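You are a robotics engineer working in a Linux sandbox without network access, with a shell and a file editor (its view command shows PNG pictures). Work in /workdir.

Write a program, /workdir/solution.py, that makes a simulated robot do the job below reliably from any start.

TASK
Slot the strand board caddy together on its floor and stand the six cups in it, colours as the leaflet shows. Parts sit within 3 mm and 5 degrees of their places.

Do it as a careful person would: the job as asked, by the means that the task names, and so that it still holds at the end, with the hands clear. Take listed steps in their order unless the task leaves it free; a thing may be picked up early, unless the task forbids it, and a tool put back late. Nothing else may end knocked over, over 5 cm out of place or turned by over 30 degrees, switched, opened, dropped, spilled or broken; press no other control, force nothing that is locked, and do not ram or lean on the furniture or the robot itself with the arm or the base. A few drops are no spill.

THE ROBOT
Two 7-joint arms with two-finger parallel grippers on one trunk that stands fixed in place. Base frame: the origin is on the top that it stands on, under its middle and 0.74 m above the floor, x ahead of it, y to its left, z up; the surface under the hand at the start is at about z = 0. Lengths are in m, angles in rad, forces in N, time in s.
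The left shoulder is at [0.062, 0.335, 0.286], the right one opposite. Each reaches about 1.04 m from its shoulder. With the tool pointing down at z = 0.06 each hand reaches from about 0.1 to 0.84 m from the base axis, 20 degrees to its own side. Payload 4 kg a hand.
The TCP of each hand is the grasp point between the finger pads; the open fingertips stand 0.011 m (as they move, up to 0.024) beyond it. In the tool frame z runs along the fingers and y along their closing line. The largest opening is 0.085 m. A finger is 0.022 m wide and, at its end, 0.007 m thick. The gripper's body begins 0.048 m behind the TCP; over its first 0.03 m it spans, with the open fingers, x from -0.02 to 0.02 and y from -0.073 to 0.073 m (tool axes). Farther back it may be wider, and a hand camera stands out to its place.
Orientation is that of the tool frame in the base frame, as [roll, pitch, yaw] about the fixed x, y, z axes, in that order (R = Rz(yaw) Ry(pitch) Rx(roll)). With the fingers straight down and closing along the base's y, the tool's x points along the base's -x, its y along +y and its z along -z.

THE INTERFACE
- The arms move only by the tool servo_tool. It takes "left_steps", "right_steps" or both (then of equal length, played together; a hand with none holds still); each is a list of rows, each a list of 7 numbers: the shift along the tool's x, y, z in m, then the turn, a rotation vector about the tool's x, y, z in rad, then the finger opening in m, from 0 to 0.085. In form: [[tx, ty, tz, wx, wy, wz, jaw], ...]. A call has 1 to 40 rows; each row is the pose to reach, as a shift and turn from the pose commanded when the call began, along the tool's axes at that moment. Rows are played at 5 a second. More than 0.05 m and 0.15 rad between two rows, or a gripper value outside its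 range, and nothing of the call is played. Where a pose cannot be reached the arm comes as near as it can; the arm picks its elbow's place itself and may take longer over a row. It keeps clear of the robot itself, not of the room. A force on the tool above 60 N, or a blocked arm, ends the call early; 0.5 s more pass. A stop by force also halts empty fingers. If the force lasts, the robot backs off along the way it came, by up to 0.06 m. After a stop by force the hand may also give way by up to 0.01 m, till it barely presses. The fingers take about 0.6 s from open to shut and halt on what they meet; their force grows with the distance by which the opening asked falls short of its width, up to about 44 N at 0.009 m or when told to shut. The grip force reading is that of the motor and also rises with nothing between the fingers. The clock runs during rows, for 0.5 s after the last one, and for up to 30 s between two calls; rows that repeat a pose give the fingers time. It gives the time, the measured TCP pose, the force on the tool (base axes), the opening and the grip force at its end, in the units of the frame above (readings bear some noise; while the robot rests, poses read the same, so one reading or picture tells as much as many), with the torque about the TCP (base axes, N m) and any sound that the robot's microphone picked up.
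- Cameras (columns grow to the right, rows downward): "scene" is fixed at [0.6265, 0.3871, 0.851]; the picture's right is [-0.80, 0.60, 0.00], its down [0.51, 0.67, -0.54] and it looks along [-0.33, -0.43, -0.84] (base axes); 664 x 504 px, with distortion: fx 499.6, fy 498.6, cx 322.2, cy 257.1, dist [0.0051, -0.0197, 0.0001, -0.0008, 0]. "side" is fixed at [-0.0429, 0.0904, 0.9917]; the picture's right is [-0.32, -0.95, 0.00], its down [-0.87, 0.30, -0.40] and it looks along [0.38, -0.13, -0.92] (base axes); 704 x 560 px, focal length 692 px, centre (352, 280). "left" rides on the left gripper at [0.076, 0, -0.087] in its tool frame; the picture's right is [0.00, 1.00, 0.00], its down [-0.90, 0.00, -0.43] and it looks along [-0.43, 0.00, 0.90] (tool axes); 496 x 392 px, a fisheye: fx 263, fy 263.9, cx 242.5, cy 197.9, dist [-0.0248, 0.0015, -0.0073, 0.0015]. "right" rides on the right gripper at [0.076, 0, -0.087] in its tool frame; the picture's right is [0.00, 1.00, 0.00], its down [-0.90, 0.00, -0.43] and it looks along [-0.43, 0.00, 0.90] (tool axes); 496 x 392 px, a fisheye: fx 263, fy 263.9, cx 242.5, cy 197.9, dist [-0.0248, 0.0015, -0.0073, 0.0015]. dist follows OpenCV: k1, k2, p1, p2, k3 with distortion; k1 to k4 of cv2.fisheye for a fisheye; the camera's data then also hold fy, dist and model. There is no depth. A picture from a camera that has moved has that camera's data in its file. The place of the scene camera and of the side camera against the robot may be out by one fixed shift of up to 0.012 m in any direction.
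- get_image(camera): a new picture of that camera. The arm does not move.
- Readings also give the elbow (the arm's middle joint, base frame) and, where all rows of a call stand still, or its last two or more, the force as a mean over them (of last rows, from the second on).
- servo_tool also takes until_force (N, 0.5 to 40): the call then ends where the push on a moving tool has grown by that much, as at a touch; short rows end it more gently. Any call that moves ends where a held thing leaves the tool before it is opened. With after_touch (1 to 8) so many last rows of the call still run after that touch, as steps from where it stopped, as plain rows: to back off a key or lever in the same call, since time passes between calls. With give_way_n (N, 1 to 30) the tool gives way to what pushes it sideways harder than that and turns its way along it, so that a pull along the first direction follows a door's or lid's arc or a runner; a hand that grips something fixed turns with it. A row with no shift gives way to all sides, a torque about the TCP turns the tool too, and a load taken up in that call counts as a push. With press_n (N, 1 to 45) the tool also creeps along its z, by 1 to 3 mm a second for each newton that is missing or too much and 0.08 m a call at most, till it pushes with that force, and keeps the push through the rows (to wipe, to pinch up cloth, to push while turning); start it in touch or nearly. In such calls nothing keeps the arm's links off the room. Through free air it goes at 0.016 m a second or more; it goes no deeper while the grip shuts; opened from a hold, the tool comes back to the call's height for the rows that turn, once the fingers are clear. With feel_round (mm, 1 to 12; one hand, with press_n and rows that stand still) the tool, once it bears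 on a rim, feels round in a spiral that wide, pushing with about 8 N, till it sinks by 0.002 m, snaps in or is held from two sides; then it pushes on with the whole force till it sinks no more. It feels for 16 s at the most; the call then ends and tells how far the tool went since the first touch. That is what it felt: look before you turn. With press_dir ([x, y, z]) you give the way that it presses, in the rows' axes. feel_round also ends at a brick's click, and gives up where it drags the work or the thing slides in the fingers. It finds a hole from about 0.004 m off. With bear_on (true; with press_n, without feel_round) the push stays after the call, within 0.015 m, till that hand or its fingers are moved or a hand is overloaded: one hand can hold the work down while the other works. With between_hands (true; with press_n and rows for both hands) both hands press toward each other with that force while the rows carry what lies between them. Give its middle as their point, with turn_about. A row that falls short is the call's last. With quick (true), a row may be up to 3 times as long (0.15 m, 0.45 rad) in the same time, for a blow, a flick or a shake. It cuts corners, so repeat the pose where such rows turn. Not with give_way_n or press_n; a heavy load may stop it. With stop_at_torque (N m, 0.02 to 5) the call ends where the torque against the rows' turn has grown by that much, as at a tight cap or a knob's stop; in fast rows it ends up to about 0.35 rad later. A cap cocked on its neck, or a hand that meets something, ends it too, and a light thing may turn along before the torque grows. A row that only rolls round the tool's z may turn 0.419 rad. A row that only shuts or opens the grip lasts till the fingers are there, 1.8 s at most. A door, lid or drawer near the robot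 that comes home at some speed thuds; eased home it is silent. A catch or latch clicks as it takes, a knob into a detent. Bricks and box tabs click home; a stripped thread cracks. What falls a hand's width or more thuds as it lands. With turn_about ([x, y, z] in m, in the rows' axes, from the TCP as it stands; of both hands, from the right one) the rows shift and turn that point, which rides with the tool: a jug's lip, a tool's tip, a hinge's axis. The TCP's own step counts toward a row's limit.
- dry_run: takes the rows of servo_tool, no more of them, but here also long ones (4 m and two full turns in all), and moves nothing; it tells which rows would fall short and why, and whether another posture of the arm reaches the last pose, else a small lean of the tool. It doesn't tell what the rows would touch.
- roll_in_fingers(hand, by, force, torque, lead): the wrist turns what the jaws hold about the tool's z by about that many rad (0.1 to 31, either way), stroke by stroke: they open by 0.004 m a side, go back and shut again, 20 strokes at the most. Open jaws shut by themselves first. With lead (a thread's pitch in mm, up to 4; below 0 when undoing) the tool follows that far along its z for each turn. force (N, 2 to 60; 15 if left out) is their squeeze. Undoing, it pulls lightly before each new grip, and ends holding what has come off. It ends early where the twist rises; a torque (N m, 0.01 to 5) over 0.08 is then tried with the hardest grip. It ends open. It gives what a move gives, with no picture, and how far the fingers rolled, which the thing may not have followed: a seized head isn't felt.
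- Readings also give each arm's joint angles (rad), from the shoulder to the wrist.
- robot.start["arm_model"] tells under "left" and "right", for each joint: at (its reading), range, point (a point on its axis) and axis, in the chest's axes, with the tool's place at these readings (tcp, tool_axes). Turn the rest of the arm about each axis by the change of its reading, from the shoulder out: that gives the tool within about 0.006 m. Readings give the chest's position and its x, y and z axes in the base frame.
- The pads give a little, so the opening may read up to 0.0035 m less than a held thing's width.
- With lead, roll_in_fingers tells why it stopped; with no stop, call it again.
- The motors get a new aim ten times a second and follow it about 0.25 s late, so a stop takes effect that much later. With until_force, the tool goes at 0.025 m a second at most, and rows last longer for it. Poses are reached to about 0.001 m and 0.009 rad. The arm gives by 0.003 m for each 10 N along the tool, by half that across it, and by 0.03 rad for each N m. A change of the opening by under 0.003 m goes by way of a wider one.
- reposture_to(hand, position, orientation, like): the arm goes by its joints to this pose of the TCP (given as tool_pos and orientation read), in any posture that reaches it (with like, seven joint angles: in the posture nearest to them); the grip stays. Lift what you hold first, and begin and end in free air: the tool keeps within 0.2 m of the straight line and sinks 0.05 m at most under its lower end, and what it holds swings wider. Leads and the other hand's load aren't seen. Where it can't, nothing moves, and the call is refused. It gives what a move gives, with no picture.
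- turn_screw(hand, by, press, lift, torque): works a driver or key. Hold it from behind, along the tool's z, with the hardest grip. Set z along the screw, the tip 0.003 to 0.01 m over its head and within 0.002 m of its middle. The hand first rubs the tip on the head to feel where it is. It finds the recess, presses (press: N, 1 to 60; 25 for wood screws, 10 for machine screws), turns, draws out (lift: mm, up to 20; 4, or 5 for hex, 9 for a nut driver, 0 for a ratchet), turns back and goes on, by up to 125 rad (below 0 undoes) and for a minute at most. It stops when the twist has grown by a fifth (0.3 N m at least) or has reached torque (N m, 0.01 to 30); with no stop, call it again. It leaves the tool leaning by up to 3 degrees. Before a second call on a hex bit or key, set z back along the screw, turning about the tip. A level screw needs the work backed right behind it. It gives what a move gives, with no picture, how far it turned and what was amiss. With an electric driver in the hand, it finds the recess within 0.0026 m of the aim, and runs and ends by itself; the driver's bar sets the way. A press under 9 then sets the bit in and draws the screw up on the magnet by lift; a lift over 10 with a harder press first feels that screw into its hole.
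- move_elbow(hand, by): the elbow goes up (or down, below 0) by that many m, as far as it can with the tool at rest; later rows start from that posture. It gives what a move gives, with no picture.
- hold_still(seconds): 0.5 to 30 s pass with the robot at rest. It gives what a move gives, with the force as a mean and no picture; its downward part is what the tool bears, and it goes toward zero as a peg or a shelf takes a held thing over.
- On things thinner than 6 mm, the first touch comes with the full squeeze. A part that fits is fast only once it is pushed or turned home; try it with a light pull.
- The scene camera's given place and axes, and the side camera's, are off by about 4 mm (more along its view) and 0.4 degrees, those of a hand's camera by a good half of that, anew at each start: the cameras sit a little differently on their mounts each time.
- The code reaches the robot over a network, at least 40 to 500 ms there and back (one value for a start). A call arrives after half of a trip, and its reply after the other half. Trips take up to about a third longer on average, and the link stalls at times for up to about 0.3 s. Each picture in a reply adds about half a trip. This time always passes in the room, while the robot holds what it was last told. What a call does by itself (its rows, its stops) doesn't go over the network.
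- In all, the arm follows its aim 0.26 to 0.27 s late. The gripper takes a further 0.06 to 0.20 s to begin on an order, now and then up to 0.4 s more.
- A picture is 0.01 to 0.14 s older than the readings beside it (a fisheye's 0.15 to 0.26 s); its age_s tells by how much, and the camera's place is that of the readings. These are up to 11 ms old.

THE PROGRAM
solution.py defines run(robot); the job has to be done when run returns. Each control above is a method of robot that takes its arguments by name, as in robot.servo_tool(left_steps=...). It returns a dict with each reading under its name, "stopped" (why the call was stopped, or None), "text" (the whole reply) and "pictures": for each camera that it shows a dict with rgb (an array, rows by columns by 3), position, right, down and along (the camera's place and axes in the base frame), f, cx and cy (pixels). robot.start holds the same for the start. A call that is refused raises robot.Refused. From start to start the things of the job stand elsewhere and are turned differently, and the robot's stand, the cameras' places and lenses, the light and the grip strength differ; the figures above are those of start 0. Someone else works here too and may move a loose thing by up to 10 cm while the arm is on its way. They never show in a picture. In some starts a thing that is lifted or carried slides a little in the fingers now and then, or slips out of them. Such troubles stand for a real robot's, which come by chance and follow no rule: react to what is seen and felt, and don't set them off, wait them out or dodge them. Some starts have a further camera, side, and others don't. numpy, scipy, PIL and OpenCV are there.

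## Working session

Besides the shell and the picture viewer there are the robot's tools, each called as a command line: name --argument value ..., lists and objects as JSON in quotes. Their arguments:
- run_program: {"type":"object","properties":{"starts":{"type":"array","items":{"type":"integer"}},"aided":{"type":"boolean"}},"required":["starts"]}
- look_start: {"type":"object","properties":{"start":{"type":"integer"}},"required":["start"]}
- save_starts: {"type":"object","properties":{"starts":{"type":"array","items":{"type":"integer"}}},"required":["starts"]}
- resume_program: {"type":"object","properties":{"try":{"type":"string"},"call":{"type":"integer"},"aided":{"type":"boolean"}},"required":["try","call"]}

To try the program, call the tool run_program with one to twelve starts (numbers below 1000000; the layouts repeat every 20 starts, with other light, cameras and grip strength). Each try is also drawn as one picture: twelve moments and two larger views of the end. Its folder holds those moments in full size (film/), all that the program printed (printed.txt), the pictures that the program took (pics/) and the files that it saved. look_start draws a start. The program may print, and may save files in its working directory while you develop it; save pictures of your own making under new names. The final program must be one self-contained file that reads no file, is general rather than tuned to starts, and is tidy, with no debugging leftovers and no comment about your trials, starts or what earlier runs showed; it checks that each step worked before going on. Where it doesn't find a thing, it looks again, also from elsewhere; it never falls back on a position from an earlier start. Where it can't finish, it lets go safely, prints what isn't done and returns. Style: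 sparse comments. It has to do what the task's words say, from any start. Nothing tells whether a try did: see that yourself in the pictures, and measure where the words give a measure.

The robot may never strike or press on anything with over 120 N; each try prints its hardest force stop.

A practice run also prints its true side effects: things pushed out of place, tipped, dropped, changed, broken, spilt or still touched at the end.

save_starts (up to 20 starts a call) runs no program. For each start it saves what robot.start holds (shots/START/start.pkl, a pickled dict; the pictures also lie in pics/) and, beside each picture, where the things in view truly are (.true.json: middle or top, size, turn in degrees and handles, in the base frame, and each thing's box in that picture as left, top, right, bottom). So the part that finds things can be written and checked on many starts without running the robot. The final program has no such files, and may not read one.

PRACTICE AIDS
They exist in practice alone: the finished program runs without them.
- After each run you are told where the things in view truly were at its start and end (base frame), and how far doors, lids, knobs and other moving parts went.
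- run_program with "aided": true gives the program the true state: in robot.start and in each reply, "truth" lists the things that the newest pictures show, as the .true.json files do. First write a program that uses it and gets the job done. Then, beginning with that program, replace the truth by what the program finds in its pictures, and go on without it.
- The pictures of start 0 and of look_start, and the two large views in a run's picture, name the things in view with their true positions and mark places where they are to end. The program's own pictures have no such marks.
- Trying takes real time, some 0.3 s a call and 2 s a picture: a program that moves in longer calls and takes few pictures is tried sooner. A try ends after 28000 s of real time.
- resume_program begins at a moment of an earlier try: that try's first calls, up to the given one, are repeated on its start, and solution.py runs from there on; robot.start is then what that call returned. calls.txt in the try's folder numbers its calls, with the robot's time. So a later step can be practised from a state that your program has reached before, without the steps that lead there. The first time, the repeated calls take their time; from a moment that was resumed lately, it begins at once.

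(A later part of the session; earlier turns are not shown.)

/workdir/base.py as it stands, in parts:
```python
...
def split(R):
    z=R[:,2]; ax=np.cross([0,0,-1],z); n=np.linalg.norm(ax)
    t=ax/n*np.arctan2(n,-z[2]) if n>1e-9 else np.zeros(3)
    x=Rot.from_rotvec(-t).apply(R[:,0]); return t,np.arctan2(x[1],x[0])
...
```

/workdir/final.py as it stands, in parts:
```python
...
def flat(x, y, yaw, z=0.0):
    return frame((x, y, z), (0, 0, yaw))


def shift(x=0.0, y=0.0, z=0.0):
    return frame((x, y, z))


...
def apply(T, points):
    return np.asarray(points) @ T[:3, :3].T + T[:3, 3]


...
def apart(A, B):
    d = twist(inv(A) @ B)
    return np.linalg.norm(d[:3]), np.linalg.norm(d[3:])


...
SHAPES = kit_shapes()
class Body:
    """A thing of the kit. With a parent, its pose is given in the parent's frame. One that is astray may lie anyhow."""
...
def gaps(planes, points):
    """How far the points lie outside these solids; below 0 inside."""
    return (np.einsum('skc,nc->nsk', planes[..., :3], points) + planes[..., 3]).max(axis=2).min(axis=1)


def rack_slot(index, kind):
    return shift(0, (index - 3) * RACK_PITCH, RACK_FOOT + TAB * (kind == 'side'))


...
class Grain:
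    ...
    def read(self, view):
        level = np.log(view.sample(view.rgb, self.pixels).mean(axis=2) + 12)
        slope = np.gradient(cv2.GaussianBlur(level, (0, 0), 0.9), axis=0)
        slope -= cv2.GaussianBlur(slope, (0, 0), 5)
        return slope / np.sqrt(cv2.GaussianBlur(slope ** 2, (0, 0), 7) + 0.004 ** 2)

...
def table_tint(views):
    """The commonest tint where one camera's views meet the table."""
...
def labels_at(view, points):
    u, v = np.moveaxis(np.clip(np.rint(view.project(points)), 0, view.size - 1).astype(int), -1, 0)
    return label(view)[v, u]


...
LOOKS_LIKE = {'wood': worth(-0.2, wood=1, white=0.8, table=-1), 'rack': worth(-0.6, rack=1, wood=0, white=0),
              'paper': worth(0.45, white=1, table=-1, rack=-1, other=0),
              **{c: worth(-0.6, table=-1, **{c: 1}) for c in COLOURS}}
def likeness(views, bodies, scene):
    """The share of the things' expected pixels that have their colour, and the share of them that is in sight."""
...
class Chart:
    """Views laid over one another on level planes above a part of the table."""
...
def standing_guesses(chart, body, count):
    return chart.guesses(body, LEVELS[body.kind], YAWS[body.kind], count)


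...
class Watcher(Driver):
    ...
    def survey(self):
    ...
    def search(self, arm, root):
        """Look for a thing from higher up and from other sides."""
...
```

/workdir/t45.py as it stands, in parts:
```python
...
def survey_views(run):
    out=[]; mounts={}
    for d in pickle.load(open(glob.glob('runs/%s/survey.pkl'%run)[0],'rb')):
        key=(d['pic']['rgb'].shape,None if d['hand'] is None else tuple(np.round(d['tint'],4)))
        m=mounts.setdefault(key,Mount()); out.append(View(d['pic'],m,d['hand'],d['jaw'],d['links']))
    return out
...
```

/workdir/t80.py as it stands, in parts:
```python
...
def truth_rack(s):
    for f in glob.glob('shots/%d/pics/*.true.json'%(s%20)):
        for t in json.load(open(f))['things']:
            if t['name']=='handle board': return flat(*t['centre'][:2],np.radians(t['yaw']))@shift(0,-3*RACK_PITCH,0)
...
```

View /tmp/s334.png

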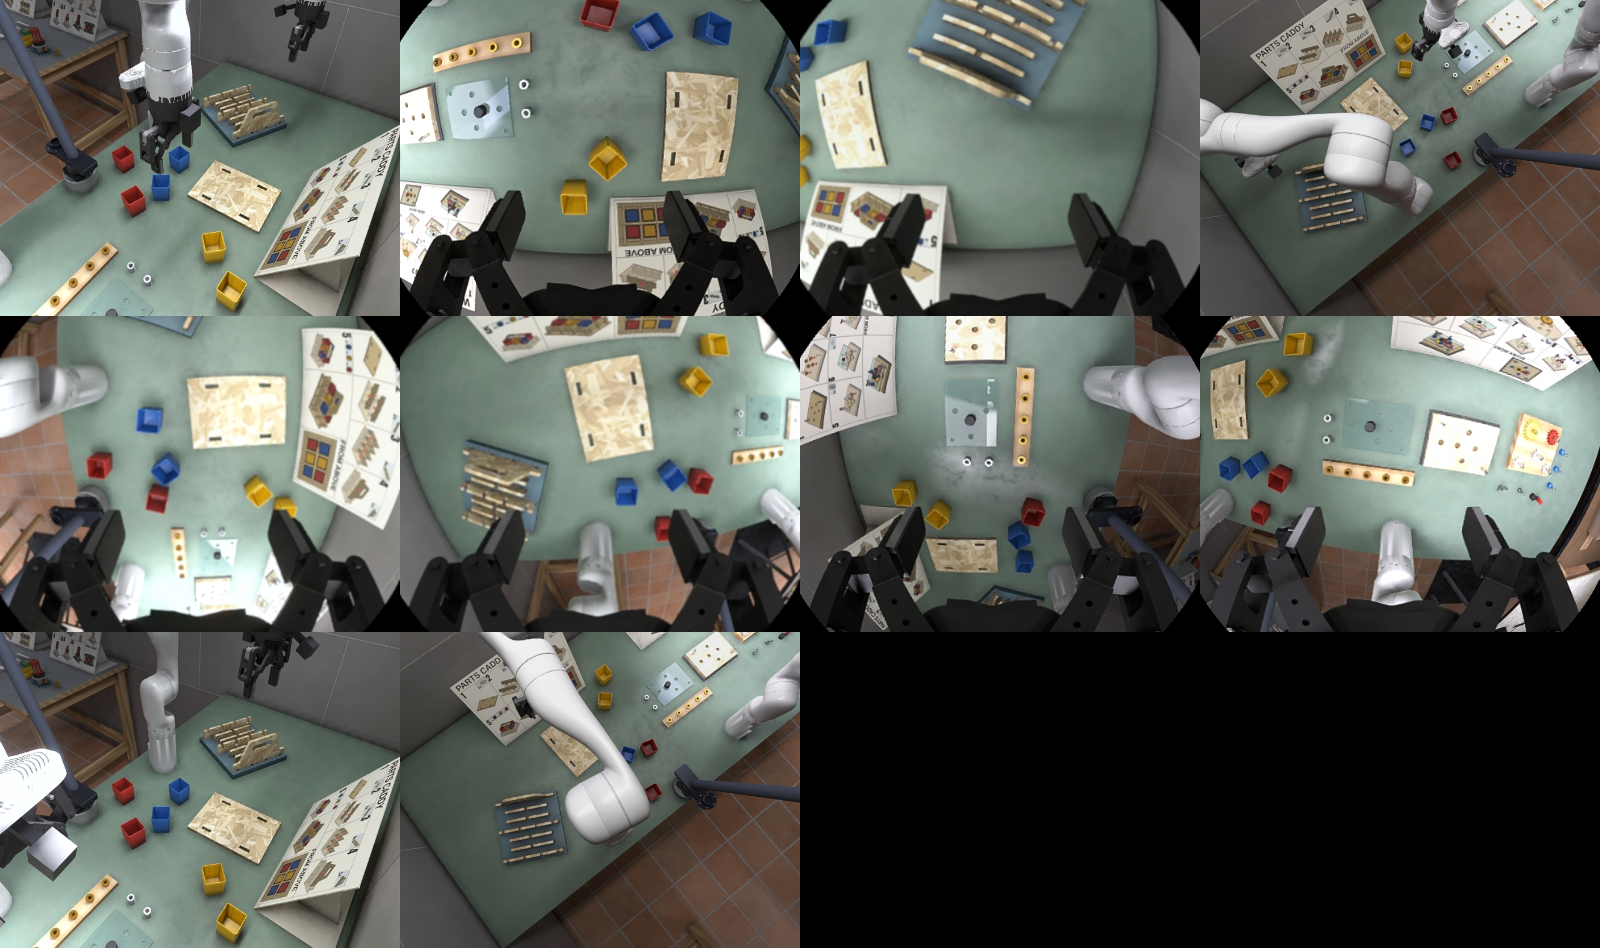

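```bash
cd /workdir && sed -n 150,320p src/a_geom.py
```

```text
    return edges


def level_ring(outline, z0, z1, hole=False, taper=1.0):
    return ring_edges(np.array([(x * taper, y * taper, z0) for x, y in outline]),
                      np.array([(x, y, z1) for x, y in outline]), hole)


def rectangle(x, y, hx, hy, r=0.0):
    return rounded([(x - hx, y - hy, r), (x + hx, y - hy, r), (x + hx, y + hy, r), (x - hx, y + hy, r)])


class Shape:
    def __init__(self, solids, edges=(), step=0.003):
        self.corners = np.vstack(solids)
        self.middle = (self.corners.min(axis=0) + self.corners.max(axis=0)) / 2
        self.planes = half_spaces(solids)
        self.skin = rim_points(solids, 0.008) if edges else None
        samples = []
        for a, b, n1, n2 in edges:
            length = np.linalg.norm(b - a)
            spare = min(0.0015, 0.2 * length) / length
            for t in np.linspace(spare, 1 - spare, max(4, int(length / step))):
                samples.append((a + t * (b - a), unit(b - a), n1, n2))
        self.samples = np.array(samples)


def board_shape(half_outline, blocks, hole=None):
    """Blocks are convex outlines that fill the board's half; those off the middle are mirrored."""
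    edges = []
    for outline, inner in ((rounded(mirrored(half_outline)), False), (hole, True)):
        if outline is not None:
            faces = prism(outline, THICK / 2)
            edges += ring_edges(faces[0::2], faces[1::2], inner)
    blocks = blocks + [[(-x, z) for x, z in b] for b in blocks if min(x for x, _ in b) > 0]
    return Shape([prism(b, THICK / 2) for b in blocks], edges)


def notch(x, mouth, foot, way):
    return [(x - way * 0.005, mouth, 0.0025), (x - way * 0.005, foot, 0),
            (x + way * 0.005, foot, 0), (x + way * 0.005, mouth, 0.0025)]


def block(x0, x1, root, end, cut0=0.0, cut1=0.0):
    way = np.sign(end - root)
    return [(x0, root), (x0, end - way * cut0), (x0 + cut0, end), (x1 - cut1, end), (x1, end - way * cut1), (x1, root)]


def kit_shapes():
    mid, near, far, c = WALL / 2, PITCH / 2, 1.5 * PITCH, 0.002
    side = board_shape(
        [(0.048, 0, 0), (0.048, -TAB, c), (0.078, -TAB, c), (0.078, 0, 0), (0.113, 0, 0), (0.113, WALL, 0.005)]
        + notch(far, WALL, mid, -1) + notch(near, WALL, mid, -1),
        [block(-0.113, 0.113, 0, mid), block(0.048, 0.078, 0, -TAB), block(-0.0265, 0.0265, mid, WALL, c, c),
         block(0.0365, 0.0895, mid, WALL, c, c), block(0.0995, 0.113, mid, WALL, c, 0.004)])
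    cross = board_shape(
        notch(PITCH, 0, mid, 1) + [(0.0815, 0, 0), (0.0815, WALL, 0.005), (0.005, WALL, 0.0025), (0.005, mid, 0)],
        [block(0.005, 0.0815, mid, WALL, c, 0.004), block(-0.058, 0.058, mid, 0), block(0.068, 0.0815, mid, 0)])
    handle = board_shape(
        notch(near, 0, mid, 1) + notch(far, 0, mid, 1)
        + [(0.113, 0, 0), (0.113, WALL, 0.005), (0.088, WALL, 0.005), (0.0576, 0.12, 0.009)],
        [block(-0.113, 0.113, mid, WALL, 0.004, 0.004), block(-0.0265, 0.0265, mid, 0), block(0.0365, 0.0895, mid, 0),
         block(0.0995, 0.113, mid, 0), [(-0.0875, WALL), (0.0875, WALL), (0.0755, 0.074), (-0.0755, 0.074)],
         [(0.041, 0.074), (0.0755, 0.074), (0.065, 0.1), (0.041, 0.1)],
         [(-0.065, 0.1), (0.065, 0.1), (0.06, 0.113), (0.05, 0.12), (-0.05, 0.12), (-0.06, 0.113)]],
        rectangle(0, 0.087, 0.0415, 0.0128, 0.0115))
    edges = level_ring(rectangle(0, 0, 0.117, 0.085), -FLOOR_TOP, 0)
    for x, y in itertools.product((-PITCH, PITCH), repeat=2):
        edges += [e for e in level_ring(rectangle(x, y, 0.0153, 0.0047), -FLOOR_TOP, 0, True) if e[2][2] > 0.9]
    floor = Shape([box(-0.117, 0.117, *y, -FLOOR_TOP, 0) for y in ((-0.085, -0.0677), (-0.0583, 0.0583), (0.0677, 0.085))]
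                  + [box(*x, -0.07, 0.07, -FLOOR_TOP, 0) for x in ((-0.117, -0.0783), (-0.0477, 0.0477), (0.0783, 0.117))],
                  edges)
    rack = Shape([box(-0.122, 0.122, -0.126, 0.126, 0, RACK_TOP)], level_ring(rectangle(0, 0, 0.122, 0.126), 0, RACK_TOP))
    h = CUP_HALF
    solid = box(-h, h, -h, h, 0, CUP_TOP)
    solid[::2, :2] *= CUP_TAPER
    cup = Shape([solid], level_ring(rectangle(0, 0, h, h, 0.003), 0, CUP_TOP, taper=CUP_TAPER), 0.002)
    leaflet = Shape([np.array([(x, y, z) for x in (-0.21, 0.21) for y, z in ((0, 0), (0.146, 0.27), (0.193, 0))])])
    foot = Shape([box(-0.11, 0.071, -0.027, 0.027, 0.083, 0.11), box(-0.048, 0.048, -0.046, 0.046, 0, 0.083)])
    return dict(side=side, cross=cross, handle=handle, floor=floor, rack=rack, cup=cup, leaflet=leaflet, foot=foot)


SHAPES = kit_shapes()


class Body:
    """A thing of the kit. With a parent, its pose is given in the parent's frame. One that is astray may lie anyhow."""

    def __init__(self, kind, pose, parent=None, colour='wood', shape=None):
        self.kind, self.shape, self.colour = kind, shape or SHAPES[kind], colour
        self.local, self.parent, self.astray = pose, parent, False

    @property
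    def pose(self):
        return self.local if self.parent is None else self.parent.pose @ self.local

    @property
    def middle(self):
        return apply(self.pose, self.shape.middle)

    def put(self, pose, parent=None):
        self.parent = parent
        self.local = pose if parent is None else inv(parent.pose) @ pose

    @property
    def turns(self):
        """The turns about its upright after which it looks the same."""
        return np.arange(0, 6, np.pi / 2 if self.kind == 'cup' else np.pi)

    def off(self, pose):
        """Distance and angle from a pose."""
        middle = shift(*self.shape.middle)
        return np.min([apart(pose @ flat(0, 0, turn) @ middle, self.pose @ middle) for turn in self.turns], axis=0)

    def __str__(self):
        return name_of(self.kind, self.colour)


def name_of(kind, colour):
    return f'{colour} cup' if kind == 'cup' else kind + ' board' * (kind in RACK_ORDER)


def placed_planes(planes, T):
    normals = planes[..., :3] @ T[:3, :3].T
    return np.concatenate([normals, (planes[..., 3] - normals @ T[:3, 3])[..., None]], axis=-1)


def gaps(planes, points):
    """How far the points lie outside these solids; below 0 inside."""
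    return (np.einsum('skc,nc->nsk', planes[..., :3], points) + planes[..., 3]).max(axis=2).min(axis=1)


def rack_slot(index, kind):
    return shift(0, (index - 3) * RACK_PITCH, RACK_FOOT + TAB * (kind == 'side'))


# ---------------------------------------------------------------- gripper

def tip_reach(jaw):
    return np.interp(jaw, (0, 0.02, 0.054, 0.085), (0.0245, 0.024, 0.0195, 0.011))


def gripper_solids(jaw):
    h, tip = jaw / 2, tip_reach(jaw)
    wide, rear = np.interp(jaw, (0, 0.02, 0.054, 0.085), (0.063, 0.065, 0.067, 0.066)), -0.066 - 0.2 * jaw
    solids = [box(-0.02, 0.02, -0.042, 0.042, -0.097, -0.048), box(-0.038, 0.038, -0.038, 0.038, -0.145, -0.097),
              box(-0.058, -0.03, -0.024, 0.024, -0.118, -0.077), box(0.038, 0.094, -0.016, 0.016, -0.115, -0.073),
              box(0.03, 0.092, -0.046, 0.046, -0.168, -0.138)]
    for s in (-1, 1):
        knuckle = [(h + 0.002, tip - 0.037), (h + 0.015, tip - 0.037), (h + 0.03, tip - 0.045),
                   (wide, rear), (0.04, -0.09), (0.012, -0.06)]
        solids += [box(-0.011, 0.011, s * h, s * (h + 0.007), tip - 0.038, tip),
                   box(-0.011, 0.011, s * (h + 0.007), s * (h + 0.0135), tip - 0.038, tip - 0.007),
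                   np.array([(x, s * y, z) for y, z in knuckle for x in (-0.0195, 0.0195)])]
    return solids


def hand_body(pose, jaw):
    return Body('hand', pose, colour='robot', shape=Shape(gripper_solids(jaw)))


_GRIPPERS = {}


def gripper(jaw):
    """Half spaces and skin points of the gripper in the tool frame."""
    key = round(jaw / 0.002)
    if key not in _GRIPPERS:
        solids = gripper_solids(key * 0.002)
        _GRIPPERS[key] = half_spaces(solids), np.vstack([rim_points(solids[:5], 0.014), rim_points(solids[5:], 0.008)])
    return _GRIPPERS[key]
```

```bash
cd /workdir && cat > t81.py <<'E'
import sys,glob,json,time
exec(open('t80.py').read().split('runs=sorted')[0])
runs=sorted(glob.glob('runs/*/survey.pkl'))[::-1]
runs=runs[int(sys.argv[1])::2]
arch=np.array([(x,0,z) for x in np.arange(-0.08,0.081,0.004) for z in np.arange(0.07,0.12,0.004)])
arch=arch[gaps(SHAPES['handle'].planes,arch)<-0.002]
bar=arch[arch[:,2]>0.1]
for f in runs:
    run=f.rsplit('/',1)[0]; s=int(run.split('start')[1].split('_')[0])
    try: views=survey_views(run)
    except Exception as e: continue
    for mount in {v.mount for v in views}: mount.tint=table_tint([v for v in views if v.mount is mount])
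    tr=truth_rack(s)
    chart=Chart(views,tr[:2,3]-0.3,tr[:2,3]+0.3)
    rack=Body('rack',np.eye(4),colour='rack')
    sc,T=standing_guesses(chart,rack,1)[0]
    turns=sorted([T@flat(0,0,k*np.pi/2) for k in range(4)],key=lambda T:apart(T,tr)[1])
    res=[]
    for T in turns:
        H=T@rack_slot(6,'handle'); r=[]
        r.append(likeness(views,[Body('handle',H)],[])[0])
        for pts in (arch,bar):
            L=np.array([[labels_at(v,apply(H@shift(0,y),pts)) for y in np.arange(-0.012,0.013,0.004)] for v in views])
            W=(LOOKS_LIKE['wood']>0.5)[L]; S=L>0
            r.append((W.sum((0,2))/np.maximum(S.sum((0,2)),1)).max())
            r.append(W.sum(2).max(1).sum()/max(S.sum(2).max(1).sum(),1))
            r.append((LOOKS_LIKE['wood'][L].sum((0,2))/np.maximum(S.sum((0,2)),1)).max())
        res.append(r)
    res=np.array(res)
    print(run[5:],*np.round(res[0]-res[1:].max(0),2),*np.round(res[0],2),flush=True)
E
export OMP_NUM_THREADS=1; (timeout 500 python t81.py 0 > /tmp/a0.txt 2>&1 &  timeout 500 python t81.py 1 > /tmp/a1.txt 2>&1; wait); python - <<'E'
import numpy as np
rows=[l.split() for l in open('/tmp/a0.txt').readlines()+open('/tmp/a1.txt').readlines()]
M=np.array([r[1:] for r in rows],float)
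print(len(M)); print('mean',M.mean(0).round(3),'\nsd',M.std(0).round(3),'\nmin',M.min(0))
for k in range(7):
    print(k,[(rows[i][0],float(M[i,k])) for i in np.argsort(M[:,k])[:5]])
E
```

```text
174
mean [0.269 0.478 0.281 0.793 0.476 0.359 0.801 0.784 0.992 0.991 0.974 0.989
 0.992 0.963] 
sd [0.059 0.097 0.086 0.149 0.115 0.119 0.175 0.048 0.014 0.012 0.024 0.021
 0.013 0.036] 
min [-0.03  0.02  0.05  0.06  0.01 -0.01  0.04  0.6   0.94  0.92  0.89  0.91
  0.92  0.84]
0 [('047_start334', -0.03), ('029_start214', -0.03), ('033_start254', 0.11), ('029_start215', 0.11), ('033_start263', 0.13)]
1 [('031_start234', 0.02), ('020_start34', 0.18), ('033_start262', 0.25), ('032_start248', 0.27), ('033_start263', 0.28)]
2 [('031_start234', 0.05), ('020_start34', 0.05), ('032_start251', 0.11), ('047_start339', 0.12), ('033_start257', 0.13)]
3 [('031_start234', 0.06), ('020_start34', 0.26), ('032_start248', 0.39), ('033_start262', 0.46), ('046_start319', 0.49)]
4 [('031_start234', 0.01), ('020_start34', 0.03), ('032_start248', 0.17), ('015_start3', 0.27), ('027_start128', 0.28)]
5 [('031_start234', -0.01), ('020_start34', 0.02), ('032_start251', 0.15), ('047_start339', 0.15), ('033_start257', 0.17)]
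6 [('031_start234', 0.04), ('020_start34', 0.04), ('032_start248', 0.28), ('027_start74', 0.41), ('028_start74', 0.41)]
```

```bash
cd /workdir && python - <<'E'
import glob,re,numpy as np
for kind in ('rack','floor','cup'):
    out=[]
    for f in sorted(glob.glob('runs/0[2-4]*/log.txt')):
        if '334' in f: continue
        for l in open(f):
            m=re.search(r'refind (?:\w+ )?%s \[([^\]]*)\] ([\d.]+)'%kind,l)
            if m:
                v=np.array(m.group(1).split(),float); s=float(m.group(2))
                if s>1.25 and (np.hypot(*v[:2])>15 or abs(v[5])>150): out.append('%s:%.0f/%.0f(%.2f)'%(f.split('/')[1].replace('_start','_'),np.hypot(*v[:2]),v[5]*0.0573,s))
    print(kind,len(out),' '.join(out[:70]))
E
cat ed3.py | head -8; grep -n "LIFT" src/*.py | head -3
```

```text
rack 8 042_285:22/-2(1.69) 042_296:23/0(1.74) 042_296:18/-0(1.68) 043_296:22/0(1.74) 043_296:24/0(1.84) 045_282:24/0(1.89) 047_324:26/-0(1.61) 047_339:25/0(1.77)
floor 2 035_266:18/-2(1.92) 045_307:21/-8(1.85)
cup 27 020_34:87/-92(1.92) 027_32:86/1(1.92) 027_76:61/-1(1.63) 028_203:100/3(1.77) 028_209:76/4(1.67) 029_214:66/-0(1.92) 029_216:86/17(1.90) 029_217:98/-2(1.83) 030_221:53/-1(1.89) 030_223:78/-2(1.88) 030_225:4/9(1.61) 030_236:99/-0(1.91) 031_224:61/1(1.79) 031_235:86/-4(1.83) 031_237:86/-3(1.92) 031_239:61/-2(1.84) 032_242:74/-2(1.91) 032_243:59/0(1.91) 032_248:72/-1(1.82) 032_248:4/37(1.56) 032_251:58/-2(1.62) 032_252:69/1(1.74) 033_255:61/1(1.72) 033_259:65/5(1.90) 038_279:24/26(1.90) 046_312:87/-13(1.88) 046_317:85/-4(1.90)
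def sub(f,a,b):
    s=open(f).read(); assert s.count(a)==1,(f,a,s.count(a)); open(f,'w').write(s.replace(a,b))
sub('src/c_find.py',"""        bare &= chart.plain()
        for body in [self.floor, self.rack] + self.cups:
            corners = apply(body.pose, body.shape.corners)[:, :2]
            outline = corners + 0.015 * unit(corners - body.pose[:2, 3])
            bare = cv2.fillConvexPoly(np.uint8(bare), cv2.convexHull(np.int32((outline - chart.grid[0, 0]) / CELL)), 1)
        self.corner, self.clearance = chart.grid[0, 0], CELL * cv2.distanceTransform(bare, cv2.DIST_L2, 5)
src/g_plan.py:5:LIFT, SHUT = 0.075, 0.001
src/g_plan.py:120:        return self.short_of_grip(LIFT), self.short_of_grip(0), self.place.hover(self.turn) @ self.grip.pose, put
src/g_plan.py:156:        return straight(pick, bend, 0.006) + straight(bend, clear, 0.01) + straight(clear, raised(bend, LIFT - 0.015))
```

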